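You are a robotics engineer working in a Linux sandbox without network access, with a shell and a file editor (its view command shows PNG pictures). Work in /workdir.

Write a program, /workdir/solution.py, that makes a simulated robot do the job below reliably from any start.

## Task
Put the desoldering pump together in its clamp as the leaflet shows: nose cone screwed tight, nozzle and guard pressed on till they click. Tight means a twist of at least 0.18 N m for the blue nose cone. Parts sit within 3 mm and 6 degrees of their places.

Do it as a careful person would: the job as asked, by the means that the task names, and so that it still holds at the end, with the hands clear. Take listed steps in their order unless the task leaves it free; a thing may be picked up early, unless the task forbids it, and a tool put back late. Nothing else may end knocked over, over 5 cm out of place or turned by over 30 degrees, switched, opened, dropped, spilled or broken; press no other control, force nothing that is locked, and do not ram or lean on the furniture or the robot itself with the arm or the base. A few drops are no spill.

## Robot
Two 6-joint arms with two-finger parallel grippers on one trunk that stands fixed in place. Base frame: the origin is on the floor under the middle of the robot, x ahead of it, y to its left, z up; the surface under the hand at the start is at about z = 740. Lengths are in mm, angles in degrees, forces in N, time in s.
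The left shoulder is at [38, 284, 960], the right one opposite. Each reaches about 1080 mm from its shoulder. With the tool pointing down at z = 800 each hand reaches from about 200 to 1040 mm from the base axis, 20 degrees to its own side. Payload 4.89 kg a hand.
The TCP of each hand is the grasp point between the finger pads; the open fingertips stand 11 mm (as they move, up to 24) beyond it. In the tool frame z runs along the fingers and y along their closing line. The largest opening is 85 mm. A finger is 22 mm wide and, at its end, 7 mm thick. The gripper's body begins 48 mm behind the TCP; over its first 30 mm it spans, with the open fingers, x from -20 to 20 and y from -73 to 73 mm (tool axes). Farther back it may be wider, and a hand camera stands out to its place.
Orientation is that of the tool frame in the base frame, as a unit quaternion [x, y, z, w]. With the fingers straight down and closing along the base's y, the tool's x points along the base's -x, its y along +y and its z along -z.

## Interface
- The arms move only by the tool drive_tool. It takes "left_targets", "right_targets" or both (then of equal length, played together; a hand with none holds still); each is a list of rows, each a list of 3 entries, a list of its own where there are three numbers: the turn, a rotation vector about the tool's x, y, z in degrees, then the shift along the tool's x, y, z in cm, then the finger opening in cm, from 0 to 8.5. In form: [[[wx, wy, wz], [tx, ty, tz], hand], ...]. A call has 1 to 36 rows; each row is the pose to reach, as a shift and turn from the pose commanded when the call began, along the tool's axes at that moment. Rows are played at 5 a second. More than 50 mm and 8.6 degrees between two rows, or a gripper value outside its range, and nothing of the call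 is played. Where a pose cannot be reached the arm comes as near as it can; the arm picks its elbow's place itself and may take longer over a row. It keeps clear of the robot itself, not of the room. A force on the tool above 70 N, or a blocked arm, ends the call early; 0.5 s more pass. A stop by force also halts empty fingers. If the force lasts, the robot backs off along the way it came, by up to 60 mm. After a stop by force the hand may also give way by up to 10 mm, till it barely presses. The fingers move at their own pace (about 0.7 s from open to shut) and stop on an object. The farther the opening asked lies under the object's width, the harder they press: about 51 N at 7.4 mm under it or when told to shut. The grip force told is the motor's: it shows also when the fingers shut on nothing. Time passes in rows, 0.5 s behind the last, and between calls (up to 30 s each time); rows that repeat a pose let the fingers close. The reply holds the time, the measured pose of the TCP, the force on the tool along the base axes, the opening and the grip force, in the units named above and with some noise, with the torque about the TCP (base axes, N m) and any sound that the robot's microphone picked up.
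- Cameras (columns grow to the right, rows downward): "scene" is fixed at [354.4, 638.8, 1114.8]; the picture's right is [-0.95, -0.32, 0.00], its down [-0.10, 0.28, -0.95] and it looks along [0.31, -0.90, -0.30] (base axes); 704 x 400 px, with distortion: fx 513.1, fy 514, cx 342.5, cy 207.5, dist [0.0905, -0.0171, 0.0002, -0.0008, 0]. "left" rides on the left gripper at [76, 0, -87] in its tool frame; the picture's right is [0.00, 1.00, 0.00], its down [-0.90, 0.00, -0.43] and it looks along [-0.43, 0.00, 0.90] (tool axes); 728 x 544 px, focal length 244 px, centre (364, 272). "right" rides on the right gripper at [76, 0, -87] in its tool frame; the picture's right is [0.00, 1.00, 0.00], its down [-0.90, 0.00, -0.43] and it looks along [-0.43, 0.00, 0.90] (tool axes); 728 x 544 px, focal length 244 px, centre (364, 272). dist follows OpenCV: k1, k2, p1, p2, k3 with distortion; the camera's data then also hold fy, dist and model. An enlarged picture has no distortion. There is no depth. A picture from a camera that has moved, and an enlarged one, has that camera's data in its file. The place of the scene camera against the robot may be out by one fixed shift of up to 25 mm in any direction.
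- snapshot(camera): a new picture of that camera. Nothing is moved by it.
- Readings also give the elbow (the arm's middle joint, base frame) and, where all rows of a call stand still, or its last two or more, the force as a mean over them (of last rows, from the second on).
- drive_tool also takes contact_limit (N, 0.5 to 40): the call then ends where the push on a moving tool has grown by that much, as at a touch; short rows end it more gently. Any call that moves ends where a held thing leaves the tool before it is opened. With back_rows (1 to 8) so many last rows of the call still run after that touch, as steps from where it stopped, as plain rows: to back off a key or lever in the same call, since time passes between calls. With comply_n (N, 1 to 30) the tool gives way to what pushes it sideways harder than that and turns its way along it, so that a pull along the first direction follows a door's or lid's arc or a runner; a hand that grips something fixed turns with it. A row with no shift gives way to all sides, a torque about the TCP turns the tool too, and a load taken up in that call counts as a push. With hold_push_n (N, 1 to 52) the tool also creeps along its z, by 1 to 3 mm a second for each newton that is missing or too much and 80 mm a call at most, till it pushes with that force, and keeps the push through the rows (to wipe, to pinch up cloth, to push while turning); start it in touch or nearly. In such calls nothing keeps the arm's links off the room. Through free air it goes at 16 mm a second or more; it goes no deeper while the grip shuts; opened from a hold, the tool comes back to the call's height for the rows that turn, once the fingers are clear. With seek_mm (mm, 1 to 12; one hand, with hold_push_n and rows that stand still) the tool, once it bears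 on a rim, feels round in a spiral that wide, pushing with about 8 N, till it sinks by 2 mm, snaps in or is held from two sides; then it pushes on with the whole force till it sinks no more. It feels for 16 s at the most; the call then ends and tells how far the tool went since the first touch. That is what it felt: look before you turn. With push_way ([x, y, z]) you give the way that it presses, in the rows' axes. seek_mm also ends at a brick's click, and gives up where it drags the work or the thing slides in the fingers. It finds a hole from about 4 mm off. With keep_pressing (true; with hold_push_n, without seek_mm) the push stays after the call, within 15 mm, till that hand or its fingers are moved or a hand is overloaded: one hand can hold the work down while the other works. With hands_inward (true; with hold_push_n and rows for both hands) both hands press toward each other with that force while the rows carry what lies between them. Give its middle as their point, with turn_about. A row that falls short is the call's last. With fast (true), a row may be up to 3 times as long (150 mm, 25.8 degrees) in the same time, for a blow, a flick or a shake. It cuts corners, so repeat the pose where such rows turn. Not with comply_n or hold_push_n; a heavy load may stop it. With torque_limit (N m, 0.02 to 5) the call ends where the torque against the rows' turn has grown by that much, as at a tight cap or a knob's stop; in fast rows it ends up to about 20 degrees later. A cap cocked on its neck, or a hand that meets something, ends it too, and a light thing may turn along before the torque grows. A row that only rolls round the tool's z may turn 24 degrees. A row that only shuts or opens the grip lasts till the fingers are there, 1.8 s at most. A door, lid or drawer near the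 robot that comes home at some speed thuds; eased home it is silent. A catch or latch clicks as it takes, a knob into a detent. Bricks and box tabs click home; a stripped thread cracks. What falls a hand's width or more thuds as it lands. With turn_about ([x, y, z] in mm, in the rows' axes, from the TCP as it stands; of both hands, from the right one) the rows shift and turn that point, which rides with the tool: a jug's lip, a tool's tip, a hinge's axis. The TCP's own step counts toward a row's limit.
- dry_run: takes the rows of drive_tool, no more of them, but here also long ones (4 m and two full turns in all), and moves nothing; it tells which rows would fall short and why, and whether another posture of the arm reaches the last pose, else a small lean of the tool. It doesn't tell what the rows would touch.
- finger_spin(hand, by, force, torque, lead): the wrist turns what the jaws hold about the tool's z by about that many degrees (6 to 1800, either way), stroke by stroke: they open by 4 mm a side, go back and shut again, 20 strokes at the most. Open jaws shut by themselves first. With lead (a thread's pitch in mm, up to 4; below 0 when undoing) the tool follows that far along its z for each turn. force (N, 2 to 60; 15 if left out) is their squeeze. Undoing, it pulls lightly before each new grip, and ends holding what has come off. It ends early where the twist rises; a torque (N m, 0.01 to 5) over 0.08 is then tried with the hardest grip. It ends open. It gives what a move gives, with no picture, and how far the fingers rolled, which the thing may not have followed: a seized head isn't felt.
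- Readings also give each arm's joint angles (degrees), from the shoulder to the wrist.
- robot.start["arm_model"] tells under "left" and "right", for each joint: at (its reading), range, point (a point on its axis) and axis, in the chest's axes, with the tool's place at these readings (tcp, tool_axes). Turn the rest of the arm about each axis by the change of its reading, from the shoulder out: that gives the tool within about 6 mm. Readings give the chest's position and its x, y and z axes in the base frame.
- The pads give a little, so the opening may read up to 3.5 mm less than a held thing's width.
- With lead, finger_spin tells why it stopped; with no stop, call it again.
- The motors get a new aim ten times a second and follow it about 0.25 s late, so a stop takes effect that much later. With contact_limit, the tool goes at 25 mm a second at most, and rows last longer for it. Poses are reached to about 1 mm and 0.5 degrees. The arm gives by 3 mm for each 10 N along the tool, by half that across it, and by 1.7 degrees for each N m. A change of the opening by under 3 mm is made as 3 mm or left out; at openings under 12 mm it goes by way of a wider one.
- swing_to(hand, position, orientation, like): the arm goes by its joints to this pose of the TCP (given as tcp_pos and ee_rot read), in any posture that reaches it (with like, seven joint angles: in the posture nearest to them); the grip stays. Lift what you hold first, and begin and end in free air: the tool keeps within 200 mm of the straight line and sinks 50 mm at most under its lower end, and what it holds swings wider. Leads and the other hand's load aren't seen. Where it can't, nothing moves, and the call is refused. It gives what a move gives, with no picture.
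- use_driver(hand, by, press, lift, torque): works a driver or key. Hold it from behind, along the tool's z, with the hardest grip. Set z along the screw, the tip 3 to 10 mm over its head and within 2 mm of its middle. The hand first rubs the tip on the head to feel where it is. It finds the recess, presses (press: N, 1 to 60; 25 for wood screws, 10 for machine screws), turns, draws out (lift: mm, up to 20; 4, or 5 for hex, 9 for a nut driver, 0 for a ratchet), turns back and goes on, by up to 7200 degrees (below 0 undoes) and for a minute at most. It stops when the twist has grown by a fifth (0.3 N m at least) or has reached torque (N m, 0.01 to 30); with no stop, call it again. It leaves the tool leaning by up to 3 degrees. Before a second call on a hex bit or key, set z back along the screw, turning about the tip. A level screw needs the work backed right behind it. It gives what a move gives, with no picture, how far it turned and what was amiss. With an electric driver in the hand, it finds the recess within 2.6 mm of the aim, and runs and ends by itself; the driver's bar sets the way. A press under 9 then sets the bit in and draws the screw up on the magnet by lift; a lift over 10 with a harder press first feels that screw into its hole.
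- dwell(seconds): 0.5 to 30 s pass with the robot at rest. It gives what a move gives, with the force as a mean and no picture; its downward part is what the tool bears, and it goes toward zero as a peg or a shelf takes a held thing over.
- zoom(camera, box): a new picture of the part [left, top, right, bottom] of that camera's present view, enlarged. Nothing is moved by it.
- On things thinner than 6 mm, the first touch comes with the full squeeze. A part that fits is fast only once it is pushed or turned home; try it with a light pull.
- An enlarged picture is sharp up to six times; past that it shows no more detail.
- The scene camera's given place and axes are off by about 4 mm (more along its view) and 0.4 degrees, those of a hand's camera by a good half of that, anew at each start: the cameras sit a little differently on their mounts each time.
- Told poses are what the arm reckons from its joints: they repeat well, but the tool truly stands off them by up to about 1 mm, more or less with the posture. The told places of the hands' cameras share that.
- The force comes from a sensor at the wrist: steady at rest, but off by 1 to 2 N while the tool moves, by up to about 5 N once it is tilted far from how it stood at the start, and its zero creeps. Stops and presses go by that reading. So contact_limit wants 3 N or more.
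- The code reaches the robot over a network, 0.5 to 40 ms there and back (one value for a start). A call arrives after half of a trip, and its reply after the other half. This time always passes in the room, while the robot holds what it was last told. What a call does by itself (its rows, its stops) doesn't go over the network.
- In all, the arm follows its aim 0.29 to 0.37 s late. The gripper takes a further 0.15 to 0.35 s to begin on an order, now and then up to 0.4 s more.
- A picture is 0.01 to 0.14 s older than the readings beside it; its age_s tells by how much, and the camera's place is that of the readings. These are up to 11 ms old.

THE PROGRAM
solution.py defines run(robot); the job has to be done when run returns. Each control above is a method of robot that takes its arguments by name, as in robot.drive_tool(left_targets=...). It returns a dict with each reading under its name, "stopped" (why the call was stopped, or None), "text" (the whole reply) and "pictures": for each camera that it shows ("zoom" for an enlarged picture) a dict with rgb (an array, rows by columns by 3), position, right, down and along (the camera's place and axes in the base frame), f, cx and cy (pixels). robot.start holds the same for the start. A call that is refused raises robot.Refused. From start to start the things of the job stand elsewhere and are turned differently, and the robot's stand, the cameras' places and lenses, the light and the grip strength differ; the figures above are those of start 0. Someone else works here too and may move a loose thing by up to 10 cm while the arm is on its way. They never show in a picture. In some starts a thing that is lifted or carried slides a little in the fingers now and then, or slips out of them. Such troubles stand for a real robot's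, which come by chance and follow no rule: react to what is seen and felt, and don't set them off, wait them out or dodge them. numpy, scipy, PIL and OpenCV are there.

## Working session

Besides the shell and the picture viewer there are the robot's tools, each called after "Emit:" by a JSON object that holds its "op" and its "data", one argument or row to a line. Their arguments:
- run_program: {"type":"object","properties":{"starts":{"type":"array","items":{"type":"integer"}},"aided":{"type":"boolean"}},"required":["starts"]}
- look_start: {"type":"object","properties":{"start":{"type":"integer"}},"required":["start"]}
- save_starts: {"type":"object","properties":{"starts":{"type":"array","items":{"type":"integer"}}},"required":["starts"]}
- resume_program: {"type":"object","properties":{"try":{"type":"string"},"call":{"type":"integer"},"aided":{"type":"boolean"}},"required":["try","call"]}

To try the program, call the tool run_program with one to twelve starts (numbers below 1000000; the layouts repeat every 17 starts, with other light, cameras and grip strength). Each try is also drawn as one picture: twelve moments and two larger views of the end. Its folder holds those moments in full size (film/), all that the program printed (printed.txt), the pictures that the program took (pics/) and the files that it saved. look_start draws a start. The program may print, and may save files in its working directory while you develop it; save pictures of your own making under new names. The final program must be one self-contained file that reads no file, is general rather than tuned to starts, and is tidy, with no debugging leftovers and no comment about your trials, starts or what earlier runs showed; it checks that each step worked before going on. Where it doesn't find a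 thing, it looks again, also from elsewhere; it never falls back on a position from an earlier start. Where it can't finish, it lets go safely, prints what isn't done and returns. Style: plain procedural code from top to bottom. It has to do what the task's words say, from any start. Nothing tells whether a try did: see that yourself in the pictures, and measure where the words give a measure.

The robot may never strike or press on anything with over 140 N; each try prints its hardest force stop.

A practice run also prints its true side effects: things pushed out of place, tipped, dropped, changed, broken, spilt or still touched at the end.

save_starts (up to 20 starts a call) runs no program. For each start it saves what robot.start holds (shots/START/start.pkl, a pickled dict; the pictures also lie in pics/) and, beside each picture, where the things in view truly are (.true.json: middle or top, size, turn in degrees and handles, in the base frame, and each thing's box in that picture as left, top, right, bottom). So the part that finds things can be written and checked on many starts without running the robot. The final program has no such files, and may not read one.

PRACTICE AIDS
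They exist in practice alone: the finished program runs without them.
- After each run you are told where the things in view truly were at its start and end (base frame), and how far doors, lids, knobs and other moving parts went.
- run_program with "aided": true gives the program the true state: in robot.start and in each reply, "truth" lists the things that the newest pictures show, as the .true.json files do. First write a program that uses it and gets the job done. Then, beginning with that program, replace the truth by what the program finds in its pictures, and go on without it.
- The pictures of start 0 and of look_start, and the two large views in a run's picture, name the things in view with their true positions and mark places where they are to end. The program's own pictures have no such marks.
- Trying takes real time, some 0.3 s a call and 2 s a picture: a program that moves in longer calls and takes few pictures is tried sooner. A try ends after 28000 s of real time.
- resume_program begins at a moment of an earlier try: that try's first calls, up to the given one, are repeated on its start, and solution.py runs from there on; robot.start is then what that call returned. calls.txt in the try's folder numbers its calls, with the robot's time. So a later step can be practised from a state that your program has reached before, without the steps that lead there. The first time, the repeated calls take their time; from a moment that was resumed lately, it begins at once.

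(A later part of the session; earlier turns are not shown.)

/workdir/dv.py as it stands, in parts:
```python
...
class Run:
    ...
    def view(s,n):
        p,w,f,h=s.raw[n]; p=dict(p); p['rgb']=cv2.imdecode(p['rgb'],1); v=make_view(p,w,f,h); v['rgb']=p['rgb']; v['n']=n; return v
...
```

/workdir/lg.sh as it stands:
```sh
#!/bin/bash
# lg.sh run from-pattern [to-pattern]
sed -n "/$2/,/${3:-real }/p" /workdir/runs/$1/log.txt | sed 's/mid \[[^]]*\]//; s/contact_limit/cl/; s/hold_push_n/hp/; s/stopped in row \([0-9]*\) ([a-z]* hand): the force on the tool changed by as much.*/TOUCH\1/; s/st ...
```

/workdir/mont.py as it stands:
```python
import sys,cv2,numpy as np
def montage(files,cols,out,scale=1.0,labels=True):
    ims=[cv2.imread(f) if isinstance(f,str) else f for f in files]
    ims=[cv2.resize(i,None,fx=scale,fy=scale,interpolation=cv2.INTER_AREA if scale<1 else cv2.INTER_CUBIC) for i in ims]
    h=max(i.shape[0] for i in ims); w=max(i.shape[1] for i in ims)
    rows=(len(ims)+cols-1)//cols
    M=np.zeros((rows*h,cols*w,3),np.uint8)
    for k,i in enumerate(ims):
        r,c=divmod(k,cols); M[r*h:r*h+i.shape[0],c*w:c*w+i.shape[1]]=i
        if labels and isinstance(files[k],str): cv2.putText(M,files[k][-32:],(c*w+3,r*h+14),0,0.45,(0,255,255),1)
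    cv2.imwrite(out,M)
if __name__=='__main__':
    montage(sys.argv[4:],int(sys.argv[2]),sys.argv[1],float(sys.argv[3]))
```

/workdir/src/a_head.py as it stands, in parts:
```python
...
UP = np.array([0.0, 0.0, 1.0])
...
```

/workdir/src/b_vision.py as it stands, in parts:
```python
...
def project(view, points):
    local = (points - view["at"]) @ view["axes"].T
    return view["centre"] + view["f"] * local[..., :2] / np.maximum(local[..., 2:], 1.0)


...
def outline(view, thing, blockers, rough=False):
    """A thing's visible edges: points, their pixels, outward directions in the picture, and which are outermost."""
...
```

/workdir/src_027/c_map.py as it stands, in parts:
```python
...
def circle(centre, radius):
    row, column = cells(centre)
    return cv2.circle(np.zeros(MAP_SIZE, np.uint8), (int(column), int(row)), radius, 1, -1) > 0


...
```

Emit:
{"op": "run_program", "data": {
  "starts": [212,213,214,215,216,217,221,222,224,227,228,231]
}}

```text
start 212: the program ran to its end; ended at 740 s after 343 calls; force stops 0; side effects: none; picture: runs/030_start212/film.png
truly, at the start (base frame, mm): clamped pump barrel middle [676.0, -88.0, 813.0], turned -95.0 degrees; long steel spring middle [746.0, 153.0, 796.0], turned -86.0 degrees; orange piston middle [722.0, 147.0, 762.0], turned 28.0 degrees; black piston seal middle [684.0, 148.0, 762.0], turned -86.0 degrees; red fibre gasket middle [689.0, 78.0, 760.0], turned -86.0 degrees; blue nose cone middle [718.0, -283.0, 772.0], turned -32.0 degrees; white nozzle middle [694.0, -240.0, 769.0], turned -133.0 degrees; yellow nozzle guard middle [646.0, -290.0, 763.0], turned -133.0 degrees; nozzle rest middle [693.0, -287.0, 751.0], turned -133.0 degrees; piston rest middle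 [719.0, 115.0, 755.0], turned -86.0 degrees; blue work t-shirt middle [870.0, 327.0, 783.0], its own corners (two of the hem, then the upper outer ends) [[981.0, 247.0, 742.0], [877.0, 328.0, 741.0], [914.0, 454.0, 741.0], [868.0, 215.0, 741.0]], the middle of its top edge [757.0, 371.0, 743.0], 14% lying open; desoldering pump leaflet middle [963.0, -48.0, 873.0], turned -91.0 degrees
truly, at the end (base frame, mm): clamped pump barrel middle [676.0, -89.0, 813.0], turned -95.0 degrees; long steel spring middle [675.0, -88.0, 826.0], turned -118.0 degrees; orange piston middle [675.0, -88.0, 878.0], turned 149.0 degrees; black piston seal middle [675.0, -89.0, 890.0], turned -110.0 degrees; red fibre gasket middle [676.0, -88.0, 877.0], turned -125.0 degrees; blue nose cone middle [676.0, -89.0, 901.0], turned -6.0 degrees; white nozzle middle [676.0, -89.0, 930.0], turned -115.0 degrees; yellow nozzle guard middle [676.0, -89.0, 937.0], turned -100.0 degrees; nozzle rest middle [693.0, -287.0, 751.0], turned -133.0 degrees; piston rest middle [719.0, 115.0, 755.0], turned -86.0 degrees
nose cone: the nose cone is not where it was
The pump is together.

start 213: the program ran to its end; ended at 826 s after 374 calls; force stops 0; side effects: none; picture: runs/030_start213/film.png
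truly, at the start (base frame, mm): clamped pump barrel middle [626.0, 98.0, 813.0], turned -147.0 degrees; long steel spring middle [649.0, 333.0, 796.0], turned -84.0 degrees; orange piston middle [694.0, 187.0, 752.0], turned -160.0 degrees; black piston seal middle [587.0, 326.0, 762.0], turned -84.0 degrees; red fibre gasket middle [595.0, 256.0, 760.0], turned -84.0 degrees; blue nose cone middle [679.0, -108.0, 772.0], turned 110.0 degrees; white nozzle middle [667.0, -57.0, 756.0], turned 13.0 degrees; yellow nozzle guard middle [672.0, -19.0, 759.0], turned -164.0 degrees; piston rest middle [623.0, 295.0, 755.0], turned -84.0 degrees; blue work t-shirt middle [722.0, 535.0, 783.0], its own corners (two of the hem, then the upper outer ends) [[847.0, 482.0, 742.0], [728.0, 538.0, 741.0], [737.0, 669.0, 741.0], [744.0, 425.0, 741.0]], the middle of its top edge [602.0, 554.0, 743.0], 14% lying open; nozzle rest middle [679.0, -62.0, 751.0], turned -83.0 degrees; desoldering pump leaflet middle [891.0, 130.0, 873.0], turned -83.0 degrees
truly, at the end (base frame, mm): clamped pump barrel middle [626.0, 98.0, 813.0], turned -147.0 degrees; long steel spring middle [625.0, 98.0, 826.0], turned -120.0 degrees; orange piston middle [625.0, 98.0, 878.0], turned -144.0 degrees; black piston seal middle [625.0, 98.0, 890.0], turned -121.0 degrees; red fibre gasket middle [626.0, 98.0, 877.0], turned -110.0 degrees; blue nose cone middle [626.0, 98.0, 901.0], turned 139.0 degrees; white nozzle middle [626.0, 98.0, 932.0], turned -140.0 degrees; yellow nozzle guard middle [625.0, 98.0, 938.0], turned -33.0 degrees; piston rest middle [623.0, 295.0, 755.0], turned -84.0 degrees; blue work t-shirt middle [722.0, 535.0, 783.0], its own corners (two of the hem, then the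 upper outer ends) [[847.0, 482.0, 742.0], [728.0, 538.0, 741.0], [737.0, 669.0, 741.0], [744.0, 425.0, 741.0]], the middle of its top edge [602.0, 554.0, 743.0], 14% lying open; nozzle rest middle [679.0, -62.0, 751.0], turned -83.0 degrees
guard: the right hand was stopped on its way: stopped in row 25 (right hand): the held thing left the tool; the commanded pose is now the measured one
The pump is together.

start 214: the program ran to its end; ended at 925 s after 428 calls; force stops 0; side effects: none; picture: runs/030_start214/film.png
truly, at the start (base frame, mm): clamped pump barrel middle [730.0, -19.0, 813.0], turned 78.0 degrees; long steel spring middle [767.0, 182.0, 796.0], turned -93.0 degrees; orange piston middle [763.0, 112.0, 775.0], turned -93.0 degrees; black piston seal middle [705.0, 185.0, 762.0], turned -93.0 degrees; red fibre gasket middle [701.0, 115.0, 760.0], turned -93.0 degrees; blue nose cone middle [738.0, -235.0, 772.0], turned -114.0 degrees; white nozzle middle [716.0, -176.0, 756.0], turned 22.0 degrees; yellow nozzle guard middle [671.0, -201.0, 759.0], turned 36.0 degrees; nozzle rest middle [713.0, -224.0, 751.0], turned -114.0 degrees; piston rest middle [735.0, 148.0, 755.0], turned -93.0 degrees; desoldering pump leaflet middle [982.0, -88.0, 873.0], turned -90.0 degrees
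truly, at the end (base frame, mm): clamped pump barrel middle [730.0, -19.0, 813.0], turned 78.0 degrees; long steel spring middle [730.0, -20.0, 826.0], turned -116.0 degrees; orange piston middle [730.0, -19.0, 878.0], turned -113.0 degrees; black piston seal middle [730.0, -19.0, 889.0], turned -126.0 degrees; red fibre gasket middle [731.0, -19.0, 877.0], turned -163.0 degrees; blue nose cone middle [730.0, -19.0, 901.0], turned -98.0 degrees; white nozzle middle [730.0, -19.0, 930.0], turned -139.0 degrees; yellow nozzle guard middle [730.0, -19.0, 937.0], turned -163.0 degrees; nozzle rest middle [713.0, -224.0, 751.0], turned -114.0 degrees; piston rest middle [735.0, 148.0, 755.0], turned -93.0 degrees
gasket: the gasket did not go in
gasket: the gasket did not go in
gasket: the gasket did not go in
The pump is together.

start 215: the program ran to its end; ended at 862 s after 392 calls; force stops 0; side effects: none; picture: runs/030_start215/film.png
truly, at the start (base frame, mm): clamped pump barrel middle [817.0, -31.0, 813.0], turned -17.0 degrees; long steel spring middle [826.0, 207.0, 796.0], turned -85.0 degrees; orange piston middle [832.0, 137.0, 775.0], turned -85.0 degrees; black piston seal middle [764.0, 202.0, 762.0], turned -85.0 degrees; red fibre gasket middle [770.0, 132.0, 760.0], turned -85.0 degrees; blue nose cone middle [887.0, -142.0, 772.0], turned -93.0 degrees; white nozzle middle [850.0, -174.0, 756.0], turned 122.0 degrees; yellow nozzle guard middle [810.0, -234.0, 759.0], turned 1.0 degrees; piston rest middle [799.0, 170.0, 755.0], turned -85.0 degrees; nozzle rest middle [852.0, -200.0, 751.0], turned -80.0 degrees; blue work t-shirt middle [876.0, 401.0, 783.0], its own corners (two of the hem, then the upper outer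 ends) [[1004.0, 355.0, 742.0], [882.0, 404.0, 741.0], [884.0, 535.0, 741.0], [905.0, 292.0, 741.0]], the middle of its top edge [755.0, 413.0, 743.0], 14% lying open
truly, at the end (base frame, mm): clamped pump barrel middle [817.0, -31.0, 813.0], turned -17.0 degrees; long steel spring middle [817.0, -30.0, 826.0], turned -106.0 degrees; orange piston middle [817.0, -31.0, 878.0], turned -112.0 degrees; black piston seal middle [817.0, -30.0, 890.0], turned -111.0 degrees; red fibre gasket middle [817.0, -31.0, 877.0], turned -97.0 degrees; blue nose cone middle [817.0, -31.0, 901.0], turned -74.0 degrees; white nozzle middle [817.0, -31.0, 930.0], turned -166.0 degrees; yellow nozzle guard middle [817.0, -31.0, 937.0], turned -138.0 degrees; piston rest middle [799.0, 170.0, 755.0], turned -86.0 degrees
guard: the guard did not go in
guard: the guard did not go in
guard: the guard did not go in
The pump is together.

start 216: the program ran to its end; ended at 699 s after 333 calls; force stops 0; side effects: none; picture: runs/030_start216/film.png
truly, at the start (base frame, mm): clamped pump barrel middle [641.0, -72.0, 813.0], turned -155.0 degrees; long steel spring middle [743.0, 152.0, 796.0], turned -101.0 degrees; orange piston middle [730.0, 83.0, 775.0], turned -101.0 degrees; black piston seal middle [682.0, 164.0, 762.0], turned -101.0 degrees; red fibre gasket middle [669.0, 95.0, 760.0], turned -101.0 degrees; blue nose cone middle [656.0, -238.0, 772.0], turned 10.0 degrees; white nozzle middle [612.0, -235.0, 756.0], turned 49.0 degrees; yellow nozzle guard middle [661.0, -287.0, 759.0], turned 124.0 degrees; nozzle rest middle [629.0, -247.0, 751.0], turned -94.0 degrees; piston rest middle [707.0, 123.0, 755.0], turned -101.0 degrees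; blue work t-shirt middle [865.0, 311.0, 783.0], its own corners (two of the hem, then the upper outer ends) [[970.0, 224.0, 742.0], [872.0, 311.0, 741.0], [918.0, 434.0, 741.0], [855.0, 199.0, 741.0]], the middle of its top edge [756.0, 363.0, 743.0], 14% lying open
truly, at the end (base frame, mm): clamped pump barrel middle [641.0, -72.0, 813.0], turned -155.0 degrees; long steel spring middle [641.0, -72.0, 826.0], turned -148.0 degrees; orange piston middle [641.0, -72.0, 878.0], turned -124.0 degrees; black piston seal middle [641.0, -71.0, 889.0], turned -124.0 degrees; red fibre gasket middle [641.0, -72.0, 877.0], turned -125.0 degrees; blue nose cone middle [641.0, -72.0, 901.0], turned 56.0 degrees; white nozzle middle [641.0, -72.0, 930.0], turned -142.0 degrees; yellow nozzle guard middle [641.0, -72.0, 937.0], turned -140.0 degrees; nozzle rest middle [629.0, -247.0, 751.0], turned -94.0 degrees; piston rest middle [707.0, 123.0, 755.0], turned -101.0 degrees
The pump is together.

start 217: the program ran to its end; ended at 786 s after 356 calls; force stops 0; side effects: none; picture: runs/030_start217/film.png
truly, at the start (base frame, mm): clamped pump barrel middle [846.0, -21.0, 813.0], turned 42.0 degrees; long steel spring middle [917.0, 200.0, 796.0], turned -95.0 degrees; orange piston middle [922.0, 162.0, 773.0], turned -11.0 degrees; black piston seal middle [855.0, 205.0, 762.0], turned -95.0 degrees; red fibre gasket middle [849.0, 135.0, 760.0], turned -95.0 degrees; blue nose cone middle [914.0, -179.0, 772.0], turned -165.0 degrees; white nozzle middle [835.0, -164.0, 756.0], turned -58.0 degrees; yellow nozzle guard middle [827.0, -221.0, 759.0], turned -8.0 degrees; piston rest middle [884.0, 167.0, 755.0], turned -95.0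 degrees; blue work t-shirt middle [1032.0, 376.0, 783.0], its own corners (two of the hem, then the upper outer ends) [[1146.0, 302.0, 742.0], [1038.0, 378.0, 741.0], [1070.0, 505.0, 741.0], [1035.0, 264.0, 741.0]], the middle of its top edge [917.0, 415.0, 743.0], 14% lying open
truly, at the end (base frame, mm): clamped pump barrel middle [846.0, -21.0, 813.0], turned 42.0 degrees; long steel spring middle [847.0, -21.0, 827.0], turned -123.0 degrees; black piston seal middle [847.0, -22.0, 890.0], turned -123.0 degrees; red fibre gasket middle [847.0, -21.0, 877.0], turned -122.0 degrees; blue nose cone middle [846.0, -21.0, 901.0], turned -155.0 degrees; white nozzle middle [846.0, -21.0, 930.0], turned -146.0 degrees; yellow nozzle guard middle [846.0, -21.0, 937.0], turned -170.0 degrees
The pump is together.

start 221: the program ran to its end; ended at 790 s after 365 calls; force stops 0; side effects: none; picture: runs/030_start221/film.png
truly, at the start (base frame, mm): clamped pump barrel middle [634.0, -42.0, 813.0], turned 70.0 degrees; long steel spring middle [664.0, 172.0, 796.0], turned -101.0 degrees; orange piston middle [651.0, 103.0, 775.0], turned -101.0 degrees; black piston seal middle [603.0, 184.0, 762.0], turned -101.0 degrees; red fibre gasket middle [590.0, 115.0, 760.0], turned -101.0 degrees; blue nose cone middle [664.0, -181.0, 772.0], turned -33.0 degrees; white nozzle middle [644.0, -279.0, 756.0], turned -169.0 degrees; yellow nozzle guard middle [615.0, -232.0, 759.0], turned 86.0 degrees; nozzle rest middle [624.0, -233.0, 751.0], turned -80.0 degrees; blue work t-shirt middle [752.0, 356.0, 783.0], its own corners (two of the hem, then the upper outer ends) [[870.0, 288.0, 742.0], [759.0, 358.0, 741.0], [783.0, 487.0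, 741.0], [761.0, 244.0, 741.0]], the middle of its top edge [635.0, 389.0, 743.0], 14% lying open; piston rest middle [628.0, 143.0, 755.0], turned -101.0 degrees
truly, at the end (base frame, mm): clamped pump barrel middle [634.0, -42.0, 813.0], turned 70.0 degrees; long steel spring middle [633.0, -43.0, 826.0], turned -141.0 degrees; orange piston middle [634.0, -42.0, 878.0], turned -118.0 degrees; black piston seal middle [634.0, -42.0, 889.0], turned -134.0 degrees; red fibre gasket middle [634.0, -42.0, 877.0], turned -112.0 degrees; blue nose cone middle [634.0, -42.0, 901.0], turned -11.0 degrees; white nozzle middle [634.0, -42.0, 930.0], turned -130.0 degrees; yellow nozzle guard middle [634.0, -42.0, 937.0], turned -130.0 degrees; nozzle rest middle [624.0, -233.0, 751.0], turned -80.0 degrees; piston rest middle [628.0, 143.0, 755.0], turned -101.0 degrees
gasket: the left hand was stopped on its way: stopped in row 4 (left hand): the held thing left the tool; the commanded pose is now the measured one
gasket: the left hand was stopped on its way: stopped in row 4 (left hand): the held thing left the tool; the commanded pose is now the measured one
The pump is together.

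start 222: the program ran to its end; ended at 758 s after 364 calls; force stops 0; side effects: none; picture: runs/030_start222/film.png
truly, at the start (base frame, mm): clamped pump barrel middle [631.0, -16.0, 813.0], turned -98.0 degrees; long steel spring middle [697.0, 215.0, 796.0], turned -97.0 degrees; orange piston middle [689.0, 145.0, 775.0], turned -97.0 degrees; black piston seal middle [636.0, 223.0, 762.0], turned -97.0 degrees; red fibre gasket middle [627.0, 153.0, 760.0], turned -97.0 degrees; blue nose cone middle [705.0, -200.0, 772.0], turned 74.0 degrees; white nozzle middle [653.0, -153.0, 756.0], turned -22.0 degrees; yellow nozzle guard middle [631.0, -217.0, 763.0], turned -92.0 degrees; nozzle rest middle [664.0, -183.0, 751.0], turned -92.0 degrees; piston rest middle [663.0, 184.0, 755.0], turned -97.0 degrees; blue work t-shirt middle [778.0, 412.0, 783.0], its own corners (two of the hem, then the upper outer ends) [[899.0, 350.0, 742.0], [784.0, 415.0, 741.0], [803.0, 545.0, 741.0], [792.0, 301.0, 741.0]], the middle of its top edge [660.0, 440.0, 743.0], 14% lying open; desoldering pump leaflet middle [893.0, -10.0, 873.0], turned -79.0 degrees
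truly, at the end (base frame, mm): clamped pump barrel middle [533.0, -4.0, 813.0], turned -99.0 degrees; long steel spring middle [534.0, -5.0, 826.0], turned -145.0 degrees; orange piston middle [533.0, -5.0, 878.0], turned -121.0 degrees; black piston seal middle [533.0, -4.0, 889.0], turned -136.0 degrees; red fibre gasket middle [533.0, -4.0, 877.0], turned -121.0 degrees; blue nose cone middle [533.0, -4.0, 901.0], turned 116.0 degrees; white nozzle middle [533.0, -4.0, 930.0], turned 175.0 degrees; yellow nozzle guard middle [533.0, -4.0, 937.0], turned -63.0 degrees
left: the barrel is not where it was
The pump is together.

start 224: the program ran to its end; ended at 733 s after 348 calls; force stops 0; side effects: none; picture: runs/030_start224/film.png
truly, at the start (base frame, mm): clamped pump barrel middle [662.0, -14.0, 813.0], turned 127.0 degrees; long steel spring middle [700.0, 226.0, 796.0], turned -85.0 degrees; orange piston middle [706.0, 156.0, 775.0], turned -85.0 degrees; black piston seal middle [638.0, 221.0, 762.0], turned -85.0 degrees; red fibre gasket middle [644.0, 151.0, 760.0], turned -85.0 degrees; blue nose cone middle [724.0, -206.0, 772.0], turned -88.0 degrees; white nozzle middle [663.0, -174.0, 769.0], turned -88.0 degrees; yellow nozzle guard middle [731.0, -162.0, 759.0], turned -84.0 degrees; piston rest middle [673.0, 188.0, 755.0], turned -85.0 degrees; nozzle rest middle [696.0, -207.0, 751.0], turned -88.0 degrees; blue work t-shirt middle [790.0, 405.0, 783.0], its own corners (two of the hem, then the upper outer ends) [[911.0, 342.0, 742.0], [797.0, 407.0, 741.0], [815.0, 537.0, 741.0], [805.0, 293.0, 741.0]], the middle of its top edge [672.0, 432.0, 743.0], 14% lying open; desoldering pump leaflet middle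 [914.0, 32.0, 873.0], turned -94.0 degrees
truly, at the end (base frame, mm): clamped pump barrel middle [663.0, -14.0, 813.0], turned 127.0 degrees; long steel spring middle [663.0, -14.0, 826.0], turned -104.0 degrees; orange piston middle [663.0, -14.0, 878.0], turned -103.0 degrees; black piston seal middle [663.0, -14.0, 890.0], turned -118.0 degrees; red fibre gasket middle [663.0, -14.0, 877.0], turned -73.0 degrees; blue nose cone middle [663.0, -14.0, 901.0], turned -82.0 degrees; white nozzle middle [663.0, -14.0, 930.0], turned -69.0 degrees; yellow nozzle guard middle [662.0, -14.0, 937.0], turned -135.0 degrees; piston rest middle [673.0, 188.0, 755.0], turned -85.0 degrees; nozzle rest middle [696.0, -207.0, 751.0], turned -88.0 degrees
spring: the left hand was stopped on its way: stopped in row 5 (left hand): the held thing left the tool; the commanded pose is now the measured one
The pump is together.

start 227: the program ran to its end; ended at 754 s after 334 calls; force stops 0; side effects: none; picture: runs/030_start227/film.png
truly, at the start (base frame, mm): clamped pump barrel middle [812.0, 49.0, 813.0], turned -6.0 degrees; long steel spring middle [779.0, 262.0, 796.0], turned -77.0 degrees; orange piston middle [794.0, 194.0, 775.0], turned -77.0 degrees; black piston seal middle [718.0, 248.0, 762.0], turned -77.0 degrees; red fibre gasket middle [733.0, 180.0, 760.0], turned -77.0 degrees; blue nose cone middle [881.0, -148.0, 772.0], turned -94.0 degrees; white nozzle middle [803.0, -184.0, 756.0], turned -18.0 degrees; yellow nozzle guard middle [824.0, -146.0, 759.0], turned 19.0 degrees; piston rest middle [757.0, 221.0, 755.0], turned -77.0 degrees; blue work t-shirt middle [822.0, 462.0, 783.0], its own corners (two of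 the hem, then the upper outer ends) [[953.0, 424.0, 742.0], [828.0, 465.0, 741.0], [821.0, 596.0, 741.0], [857.0, 355.0, 741.0]], the middle of its top edge [701.0, 466.0, 743.0], 14% lying open; nozzle rest middle [853.0, -147.0, 751.0], turned -94.0 degrees
truly, at the end (base frame, mm): clamped pump barrel middle [812.0, 49.0, 813.0], turned -6.0 degrees; long steel spring middle [813.0, 49.0, 826.0], turned -93.0 degrees; orange piston middle [812.0, 49.0, 878.0], turned -96.0 degrees; black piston seal middle [812.0, 49.0, 890.0], turned -97.0 degrees; red fibre gasket middle [812.0, 49.0, 877.0], turned -99.0 degrees; blue nose cone middle [812.0, 49.0, 901.0], turned -78.0 degrees; white nozzle middle [812.0, 49.0, 930.0], turned -166.0 degrees; yellow nozzle guard middle [812.0, 49.0, 937.0], turned -161.0 degrees; piston rest middle [757.0, 221.0, 755.0], turned -77.0 degrees; blue work t-shirt middle [822.0, 462.0, 783.0], its own corners (two of the hem, then the upper outer ends) [[953.0, 424.0, 742.0], [828.0, 465.0, 741.0], [821.0, 596.0, 741.0], [857.0, 355.0, 741.0]], the middle of its top edge [701.0, 466.0, 743.0], 14% lying open
The pump is together.

start 228: the program ran to its end; ended at 765 s after 345 calls; force stops 0; side effects: none; picture: runs/030_start228/film.png
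truly, at the start (base frame, mm): clamped pump barrel middle [610.0, -6.0, 813.0], turned 156.0 degrees; long steel spring middle [657.0, 218.0, 796.0], turned -97.0 degrees; orange piston middle [648.0, 149.0, 775.0], turned -97.0 degrees; black piston seal middle [596.0, 226.0, 762.0], turned -97.0 degrees; red fibre gasket middle [587.0, 157.0, 760.0], turned -97.0 degrees; blue nose cone middle [641.0, -230.0, 772.0], turned -112.0 degrees; white nozzle middle [583.0, -143.0, 756.0], turned -31.0 degrees; yellow nozzle guard middle [588.0, -230.0, 763.0], turned -95.0 degrees; piston rest middle [623.0, 187.0, 755.0], turned -97.0 degrees; blue work t-shirt middle [762.0, 399.0, 783.0], its own corners (two of the hem, then the upper outer ends) [[879.0, 328.0, 742.0], [769.0, 401.0, 741.0], [796.0, 529.0, 741.0], [769.0, 287.0, 741.0]], the middle of its top edge [646.0, 434.0, 743.0], 14% lying open; nozzle rest middle [623.0, -198.0, 751.0], turned -95.0 degrees; desoldering pump leaflet middle [858.0, -65.0, 873.0], turned -88.0 degrees
truly, at the end (base frame, mm): clamped pump barrel middle [610.0, -6.0, 813.0], turned 156.0 degrees; long steel spring middle [611.0, -6.0, 826.0], turned -133.0 degrees; orange piston middle [610.0, -6.0, 878.0], turned -115.0 degrees; black piston seal middle [610.0, -6.0, 889.0], turned -130.0 degrees; red fibre gasket middle [610.0, -6.0, 877.0], turned -175.0 degrees; blue nose cone middle [610.0, -6.0, 901.0], turned -89.0 degrees; white nozzle middle [610.0, -6.0, 930.0], turned -152.0 degrees; yellow nozzle guard middle [610.0, -6.0, 937.0], turned -70.0 degrees; piston rest middle [623.0, 187.0, 755.0], turned -97.0 degrees; nozzle rest middle [623.0, -198.0, 751.0], turned -95.0 degrees
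The pump is together.

start 231: the program ran to its end; ended at 777 s after 351 calls; force stops 0; side effects: none; picture: runs/030_start231/film.png
truly, at the start (base frame, mm): clamped pump barrel middle [730.0, -19.0, 813.0], turned 78.0 degrees; long steel spring middle [767.0, 182.0, 796.0], turned -93.0 degrees; orange piston middle [763.0, 112.0, 775.0], turned -93.0 degrees; black piston seal middle [705.0, 185.0, 762.0], turned -93.0 degrees; red fibre gasket middle [701.0, 115.0, 760.0], turned -93.0 degrees; blue nose cone middle [738.0, -235.0, 772.0], turned -114.0 degrees; white nozzle middle [716.0, -176.0, 756.0], turned 22.0 degrees; yellow nozzle guard middle [671.0, -201.0, 759.0], turned 36.0 degrees; nozzle rest middle [713.0, -224.0, 751.0], turned -114.0 degrees; piston rest middle [735.0, 148.0, 755.0], turned -93.0 degrees; blue work t-shirt middle [865.0, 369.0, 783.0], its own corners (two of the hem, then the upper outer ends) [[979.0, 295.0, 742.0], [871.0, 371.0, 741.0], [903.0, 498.0, 741.0], [868.0, 257.0, 741.0]], the middle of its top edge [750.0, 408.0, 743.0], 14% lying open
truly, at the end (base frame, mm): clamped pump barrel middle [730.0, -19.0, 813.0], turned 78.0 degrees; long steel spring middle [731.0, -19.0, 826.0], turned -125.0 degrees; orange piston middle [730.0, -19.0, 878.0], turned -111.0 degrees; black piston seal middle [731.0, -19.0, 889.0], turned -125.0 degrees; red fibre gasket middle [731.0, -19.0, 877.0], turned -113.0 degrees; blue nose cone middle [730.0, -19.0, 901.0], turned -97.0 degrees; white nozzle middle [730.0, -19.0, 930.0], turned -160.0 degrees; yellow nozzle guard middle [730.0, -19.0, 937.0], turned -141.0 degrees; nozzle rest middle [713.0, -224.0, 751.0], turned -114.0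 degrees; piston rest middle [735.0, 148.0, 755.0], turned -93.0 degrees
The pump is together.
```

```bash
cd /workdir && ./lg.sh 030_start213 "set_on right nozzle" | cut -c1-230
```

```text
(no output)
```

```bash
cd /workdir && ./lg.sh 030_start213 "STEP fit_part nozzle" "STEP park" | cut -c1-230
```

```text
 591.2 STEP fit_part nozzle after call 272
 598.0 survey rim [625.8 98.8 887. ] boards [(0, array([622.5, 293.5]), -84), (1, array([680., -62.]), -82)] known ['nozzle', 'guard']
 598.0 pick_up nozzle
 598.0 plan_grasp grasp(right cost 1.3 fit False at [668.3 -58.3 776.7] lean 1 pitch 90 hold [-20.4 0. 12.8] open 26)
 607.1 fit [80] <nozzle [670.7 -70.3 756.1] tilt 89.2 hd 103> sup 0.73 moved [-0.4 0. 0. ]
 607.1 fit [80] <small socket [644.8 -35.2 750. ] tilt 0.0 hd 17> sup 0.42 moved [ 1.4 -3.4 -0. ]
 607.1 plan_grasp grasp(right cost 0.5 fit False at [668.5 -61.1 776.6] lean 1 pitch 90 hold [-20.4 0. 9.8] open 26)
 613.4 drive r 13 [668.8, -61.2, 776.6] off [ 0.3 -0.1 -0. ] F [-0.8, -1.3, 0.1] Tz 0.0 op 26.4 0.0 {'cl': 6} 
 615.3 drive r 3 [668.8, -61.2, 776.6] off [ 0.2 -0.1 -0. ] F [-0.7, -1.2, 0.0] Tz 0.0 op 12.1 17.3 {} 
 617.1 drive r 6 [668.9, -61.3, 783.9] off [ 0.2 -0.2 0.3] F [-0.3, -0.3, -1.0] Tz -0.01 op 12.1 17.0 {'cl': 7} 
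 619.0 lay_down right
 624.5 drive r 7 [530.6, -159.2, 774.7] off [0.4 0.5 0.2] F [-0.3, -1.4, -0.3] Tz 0.03 op 12.1 17.2 {'cl': 5} 
 626.9 drive r 11 [530.4, -159.4, 766.6] off [0.2 0.3 3.1] F [-1.1, -0.8, -0.1] Tz 0.03 op 12.1 17.8 {'cl': 4} TOUCH9
 628.5 drive r 3 [530.4, -159.5, 766.6] off [ 0. -0.1 0. ] F [-0.5, -1.4, -0.2] Tz 0.02 op 24.0 0.1 {} 
 636.3 survey rim [625.8 98.8 887. ] boards [(0, array([622.5, 293.5]), -84), (1, array([680., -62.]), -82)] known ['guard']
 636.3 inspect nozzle [38]
 648.5 fit [83, 84] <nozzle [ 523. -165.4 746.5] tilt 89.9 hd 28> sup 0.80 moved 
 648.5 pick_up nozzle
 648.5 plan_grasp grasp(right cost 3.5 fit True at [ 540.7 -155.7 766.6] lean 0 pitch 90 hold [-20.4 0. 20.3] open 26)
 655.0 fit [85] <nozzle [ 522.6 -165.2 746.1] tilt 89.6 hd 29> sup 0.63 moved [-0.3 0.2 -0.1]
 655.0 plan_grasp grasp(right cost 2.7 fit True at [ 540.3 -155.5 766.7] lean 0 pitch 90 hold [-20.4 0. 20.3] open 26)
 659.9 drive r 13 [540.1, -155.6, 766.5] off [-0.2 -0.1 -0.2] F [-0.9, -1.6, 0.7] Tz 0.01 op 26.4 0.0 {'cl': 6} 
 661.8 drive r 3 [540.1, -155.6, 766.5] off [-0.1 -0.1 -0.1] F [-1.2, -0.7, 0.0] Tz 0.0 op 12.3 23.9 {} 
 663.7 drive r 6 [540.2, -155.5, 773.7] off [0. 0.1 0.1] F [-1.2, -1.4, -1.6] Tz -0.02 op 12.3 23.7 {'cl': 7} 
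 665.6 set_on right nozzle
 674.9 watch [86, 87] rim [625.6 98.5 887. ] moved [-0.1 -0.3 0. ] sup 0.75
 674.9 fit [86, 87] <nozzle [626.4 98.5 941.1] tilt 0.7 hd -138> sup 0.59 moved [ 0.6 0.2 -0.1]
 674.9 fit [86, 87] <nozzle [626.1 98.5 941.2] tilt 0.3 hd 41> sup 0.54 moved [ 0.3 0.2 -0.1]
 679.7 drive r 9 [610.6, 84.9, 942.8] off [ 0.4 -0.4 4.4] F [3.9, -0.1, -2.2] Tz 0.41 op 12.3 23.7 {'cl': 4} TOUCH7
 682.3 drive r 9 [610.2, 85.1, 940.8] off [-0.4 0.2 -2. ] F [4.5, 0.1, 8.8] Tz 0.42 op 12.3 23.2 {'hp': 10} 
 684.8 drive r 9 [610.0, 85.1, 940.3] off [-0.2 0. -0.5] F [4.6, 0.2, 14.7] Tz 0.38 op 12.3 23.2 {'hp': 15} 
 686.9 drive r 3 [610.0, 85.0, 940.3] off [-0.1 -0.1 -0.4] F [3.6, 0.0, -1.3] Tz 0.37 op 26.0 0.1 {} 
 689.0 look_at_seat right nozzle
 701.0 watch [89, 90] rim [625.7 98.7 887. ] moved [0.1 0.2 0. ] sup 0.72
 701.0 fit [89, 90] <nozzle [625.6 98.8 920.3] tilt 0.2 hd 156> sup 0.82 moved [-0.1 0. 5.3]
 701.0 press <nozzle [625.6 98.8 920.3] tilt 0.2 hd 156>
 703.9 drive r 3 [625.9, 98.7, 998.8] off [ 0.4 -0.1 -0.2] F [-0.9, -0.6, -0.3] Tz -0.01 op 0.0 29.9 {} 
 706.2 drive r 8 [625.6, 98.8, 978.6] off [ 0.1 -0. -0.4] F [-0.6, -0.8, -0.2] Tz 0.02 op 0.0 29.8 {'cl': 5} 
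 708.4 drive r 15 [625.8, 98.8, 973.8] off [ 0.3 -0. 11.1] F [-0.5, -1.3, 0.7] Tz 0.01 op 0.0 26.5 {'cl': 4} TOUCH8
 710.8 drive r 9 [625.6, 99.0, 973.5] off [ 0. 0.4 -0.3] F [-1.7, -1.4, 9.2] Tz 0.0 op 0.0 27.4 {'hp': 10} 
 713.3 drive r 9 [626.7, 99.6, 972.2] off [ 1.1 0.9 -1.5] F [-1.3, -1.1, 19.2] Tz 0.01 op 0.0 26.7 {'hp': 20} 
 717.4 drive r 17 [625.7, 98.9, 968.3] off [-0.8 -0.5 -3.9] F [-1.8, -1.0, 29.4] Tz 0.0 op 0.0 27.0 {'hp': 30} HEARD snap
 721.0 = right
 721.0 STEP fit_part guard after call 329
 726.5 survey rim [625.7 98.7 887. ] boards [(0, array([622.5, 293.5]), -84), (1, array([680., -62.]), -82)] known ['guard']
 726.5 pick_up guard
 726.5 plan_grasp grasp(right cost 6.5 fit True at [679. -18.5 781. ] lean 15 pitch 90 hold [-22.8 0. 15.5] open 32)
 734.0 fit [93] <guard [668.9 -5.3 759. ] tilt 90.0 hd -74> sup 0.91 moved [-0.4 -0.1 0. ]
 734.0 fit [93] <small socket [642.6 -31. 750. ] tilt 0.0 hd 2> sup 0.78 moved [-2.2 4.3 -0. ]
 734.0 plan_grasp grasp(right cost 5.7 fit True at [678.8 -18.6 781. ] lean 15 pitch 90 hold [-22.8 0. 15.5] open 32)
 735.7 drive r 3 [687.7, -15.6, 815.1] off [0.2 0.5 0.3] F [-2.2, -1.7, -0.2] Tz -0.03 op 32.3 0.0 {} 
 739.0 drive r 13 [679.3, -18.6, 780.7] off [ 0.5 0. -0.3] F [-0.8, -0.4, 0.5] Tz -0.01 op 32.3 0.0 {'cl': 6} 
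 740.6 drive r 3 [679.3, -18.5, 780.9] off [ 0.4 0.1 -0. ] F [-1.7, -1.4, 0.9] Tz -0.04 op 17.6 24.6 {} 
 742.5 drive r 6 [679.2, -18.3, 787.9] off [ 0.2 0.3 -0. ] F [-1.6, -1.3, 0.0] Tz -0.04 op 17.6 24.1 {'cl': 7} 
 744.4 set_on right guard
 750.4 drive r 34 [727.0, 109.1, 1035.9] off [118.3 25.7 57.4] F [2.6, 0.2, -2.6] Tz 0.18 op 10.3 0.0 {} stopped in row 25 (right hand): the held thing left the tool; the commanded pose is now th HEAR
 750.4 PRINT guard: the right hand was stopped on its way: stopped in row 25 (right hand): the held thing left the tool; the commanded pose is now the measured one
 752.0 drive r 3 [727.0, 109.1, 1035.9] off [0. 0. 0.] F [2.3, 0.4, -2.4] Tz 0.13 op 20.5 0.1 {} 
 760.0 survey rim [625.7 98.7 887. ] boards [(0, array([622.5, 293.5]), -84), (1, array([680., -62.]), -82)] known []
 760.0 inspect guard [20]
 772.7 fit [96, 97] <guard [591.1 190.7 747.7] tilt 89.6 hd -1> sup 0.75 moved 
 772.7 pick_up guard
 772.7 plan_grasp grasp(left cost 7.3 fit True at [612.6 195.8 770. ] lean 15 pitch 90 hold [-21.6 0. 21.5] open 22)
 779.2 fit [98] <guard [590.5 191.2 749.1] tilt 90.4 hd -1> sup 0.91 moved [-0.6 0.4 0.2]
 779.2 plan_grasp grasp(left cost 6.9 fit True at [606.2 196.5 769.9] lean 15 pitch 90 hold [-21.6 0. 15.5] open 22)
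 784.3 drive l 13 [606.0, 196.6, 770.0] off [-0.2 0.1 0.1] F [0.2, -0.6, 1.2] Tz 0.01 op 22.4 0.0 {'cl': 6} 
 786.0 drive l 3 [606.1, 196.6, 770.1] off [-0.1 0.1 0.2] F [0.6, 0.7, 1.8] Tz 0.0 op 17.6 24.9 {} 
 787.9 drive l 6 [605.9, 196.8, 776.8] off [-0.2 0.3 -0.2] F [0.4, -0.4, 0.7] Tz -0.01 op 17.6 24.7 {'cl': 7} 
 789.8 set_on left guard
 799.7 watch [99, 100] rim [625.7 98.1 887. ] moved [ 0. -0.7 0. ] sup 0.45
 799.7 fit [99, 100] <guard [625.6 98.6 963.3] tilt 0.3 hd -119> sup 0.72 moved [-0. 0.3 0.4]
 799.7 fit [99, 100] <guard [625.7 98.6 963.3] tilt 0.4 hd -143> sup 0.67 moved [0.1 0.3 0.4]
 806.0 drive l 12 [604.1, 95.5, 951.8] off [ 0. -0.4 -0.3] F [-0.4, -1.2, 2.0] Tz 0.21 op 17.6 24.4 {'cl': 4} 
 807.9 drive l 7 [604.1, 95.6, 941.4] off [ 0. -0.3 3.3] F [-0.2, -0.8, 3.4] Tz 0.21 op 17.6 24.2 {'cl': 4} TOUCH7
 810.5 drive l 9 [603.8, 95.6, 940.7] off [-0.3 0. -0.7] F [-0.1, -0.6, 10.7] Tz 0.17 op 17.6 24.9 {'hp': 10} 
 813.0 drive l 9 [603.6, 95.6, 939.7] off [-0.4 0. -1.5] F [-1.9, -0.6, 15.4] Tz 0.14 op 17.6 24.6 {'hp': 16} HEARD snap
 815.1 drive l 3 [603.5, 95.6, 939.7] off [-0.1 0. 0. ] F [-0.1, -0.9, 1.1] Tz 0.17 op 31.9 0.0 {} 
 817.1 STEP park right after call 372
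```

```bash
cd /workdir && for d in runs/0{25,30}_*; do echo -n "$d: "; sed -n '/STEP fit_part nozzle/,/STEP fit_part guard/p' $d/log.txt | grep "HEARD" | grep -i snap | sed 's/.*drive \(.\) *[0-9]* \(\[[^]]*\]\).*op \([0-9.]*\).*hold_push_n.: \([0-9]*\).*HEARD\(.*\)/\1 \2 op \3 F \4 \5/' | cut -c1-170| tr '\n' ' '; echo; done; cat dv.py | head -40
```

```text
runs/025_start85: r [634.1, -41.0, 968.4] op 0.0 F 20  snap 
runs/025_start86: r [630.6, -15.7, 968.3] op 0.0 F 30  snap 
runs/025_start87: r [645.0, 45.7, 967.7] op 0.0 F 30  snap 
runs/025_start88: r [663.5, -14.3, 968.2] op 0.0 F 30  snap 
runs/025_start89: r [633.9, -99.1, 968.5] op 0.0 F 30  snap 
runs/025_start90: l [648.9, 63.8, 967.9] op 0.0 F 50  snap 
runs/025_start91: l [811.4, 49.2, 968.2] op 0.0 F 30  snap 
runs/025_start92: r [610.5, -6.3, 968.1] op 0.0 F 20  snap 
runs/025_start93: r [676.1, -88.9, 968.1] op 0.0 F 30  snap 
runs/025_start94: r [625.8, 97.9, 968.3] op 0.0 F 20  snap 
runs/025_start95: r [730.1, -19.3, 968.7] op 0.0 F 30  snap 
runs/025_start96: r [817.4, -30.8, 968.4] op 0.0 F 40  snap 
runs/030_start212: r [676.8, -88.2, 967.9] op 0.0 F 30  snap 
runs/030_start213: r [625.7, 98.9, 968.3] op 0.0 F 30  snap 
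runs/030_start214: r [729.9, -19.0, 968.2] op 0.0 F 20  snap 
runs/030_start215: r [817.8, -31.5, 968.2] op 0.0 F 30  snap 
runs/030_start216: r [640.9, -71.4, 968.4] op 0.0 F 30  snap 
runs/030_start217: r [845.8, -21.7, 967.9] op 0.0 F 30  snap 
runs/030_start221: r [633.7, -41.6, 968.6] op 0.0 F 20  snap 
runs/030_start222: r [533.1, -3.4, 968.3] op 0.0 F 30  snap 
runs/030_start224: r [663.1, -14.3, 968.2] op 0.0 F 30  snap 
runs/030_start227: l [811.0, 49.7, 968.4] op 0.0 F 30  snap 
runs/030_start228: r [609.2, -5.8, 967.8] op 0.0 F 30  snap 
runs/030_start231: r [730.9, -19.2, 968.2] op 0.0 F 30  snap 
import sys,pickle,numpy as np,cv2
exec(''.join(open('/workdir/src/%s.py'%n).read() for n in 'a_head b_vision c_map d_move e_grasp f_steps'.split()))
from mont import montage
np.set_printoptions(precision=2,suppress=True,linewidth=170)
class Run:
    def __init__(s,d):
        s.raw,s.fits,s.world=pickle.load(open('/workdir/runs/%s/dbg.pkl'%d,'rb'))
    def view(s,n):
        p,w,f,h=s.raw[n]; p=dict(p); p['rgb']=cv2.imdecode(p['rgb'],1); v=make_view(p,w,f,h); v['rgb']=p['rgb']; v['n']=n; return v
    def drawn(s,n):
        v=s.view(n); im=v['rgb'][:,:,::-1].copy()
        for vs,g,b,r,t,th,sup in s.fits or []:
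            for k,at,ax in vs:
                if k==n:
                    v['at'],v['axes']=at,ax
                    _,px,_,o=outline(v,th,b)
                    for q,kk in zip(px,o): cv2.circle(im,(int(round(q[0])),int(round(q[1]))),1,(0,255,0) if kk else (255,0,255),-1)
        cv2.putText(im,str(n),(5,30),0,1,(0,255,255),2); return im
def groundpic(w):
    g=cv2.applyColorMap(np.clip((w['ground']-740)*0.9,0,255).astype(np.uint8),cv2.COLORMAP_JET); g[w['bare']]=(120,160,190); return g[::-1,::-1].copy()
if __name__=='__main__':
    r=Run(sys.argv[1]); ns=[a for a in sys.argv[4:]]
    montage([cv2.resize(groundpic(r.world),(728,468)) if a=='g' else r.drawn(int(a)) for a in ns],int(sys.argv[2]),'/workdir/v/m.png',float(sys.argv[3]))
```

```bash
cd /workdir && python3 dv.py 030_start213 2 0.9 90 99 100 101
```

```text
(no output)
```

View /workdir/v/m.png

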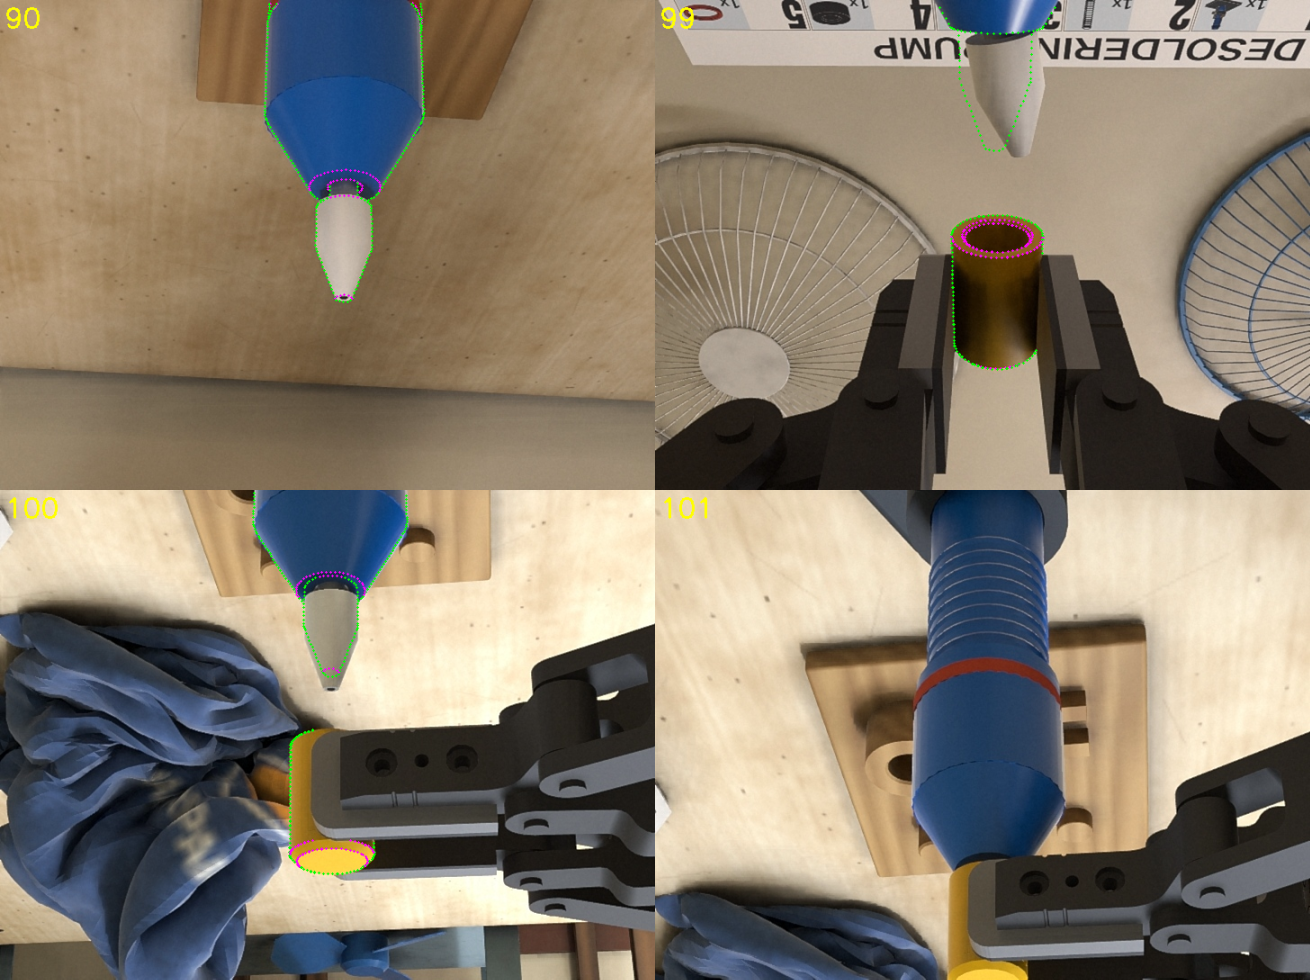

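```bash
cd /workdir && grep -n "750.4" runs/030_start213/log.txt | cut -c150-400; cat > t39.py <<'EOF'
from dv import *
r=Run('030_start213'); ims=[]
rim=np.array([625.7,98.7,887]); th=('nozzle',rim+UP*28,UP)
for n in (91,92,94,95):
    v=r.view(n); c=project(v,rim+UP*40).astype(int); im=np.pad(v['rgb'][:,:,::-1],((100,100),(100,100),(0,0)))[c[1]+50:c[1]+150,c[0]+50:c[0]+150]
    im=cv2.resize(im,None,fx=4,fy=4,interpolation=cv2.INTER_CUBIC)
    for t in (th,('nose cone',rim-UP*8,UP)):
        _,px,_,o=outline(v,t,())
        for q in px[o]: cv2.circle(im,tuple(((q-c+50.5)*4).astype(int).tolist()),1,(0,255,0),-1)
    ims.append(im)
montage(ims,4,'v/m.png',0.85)
EOF
python3 t39.py; ls runs/030_start213/film
```

```text
held thing left the tool; the commanded pose is now th HEARD thud
ow the measured one
00_0s.png
01_28s.png
02_69s.png
03_98s.png
04_138s.png
05_186s.png
06_264s.png
07_332s.png
08_412s.png
09_518s.png
10_711s.png
11_826s.png
```

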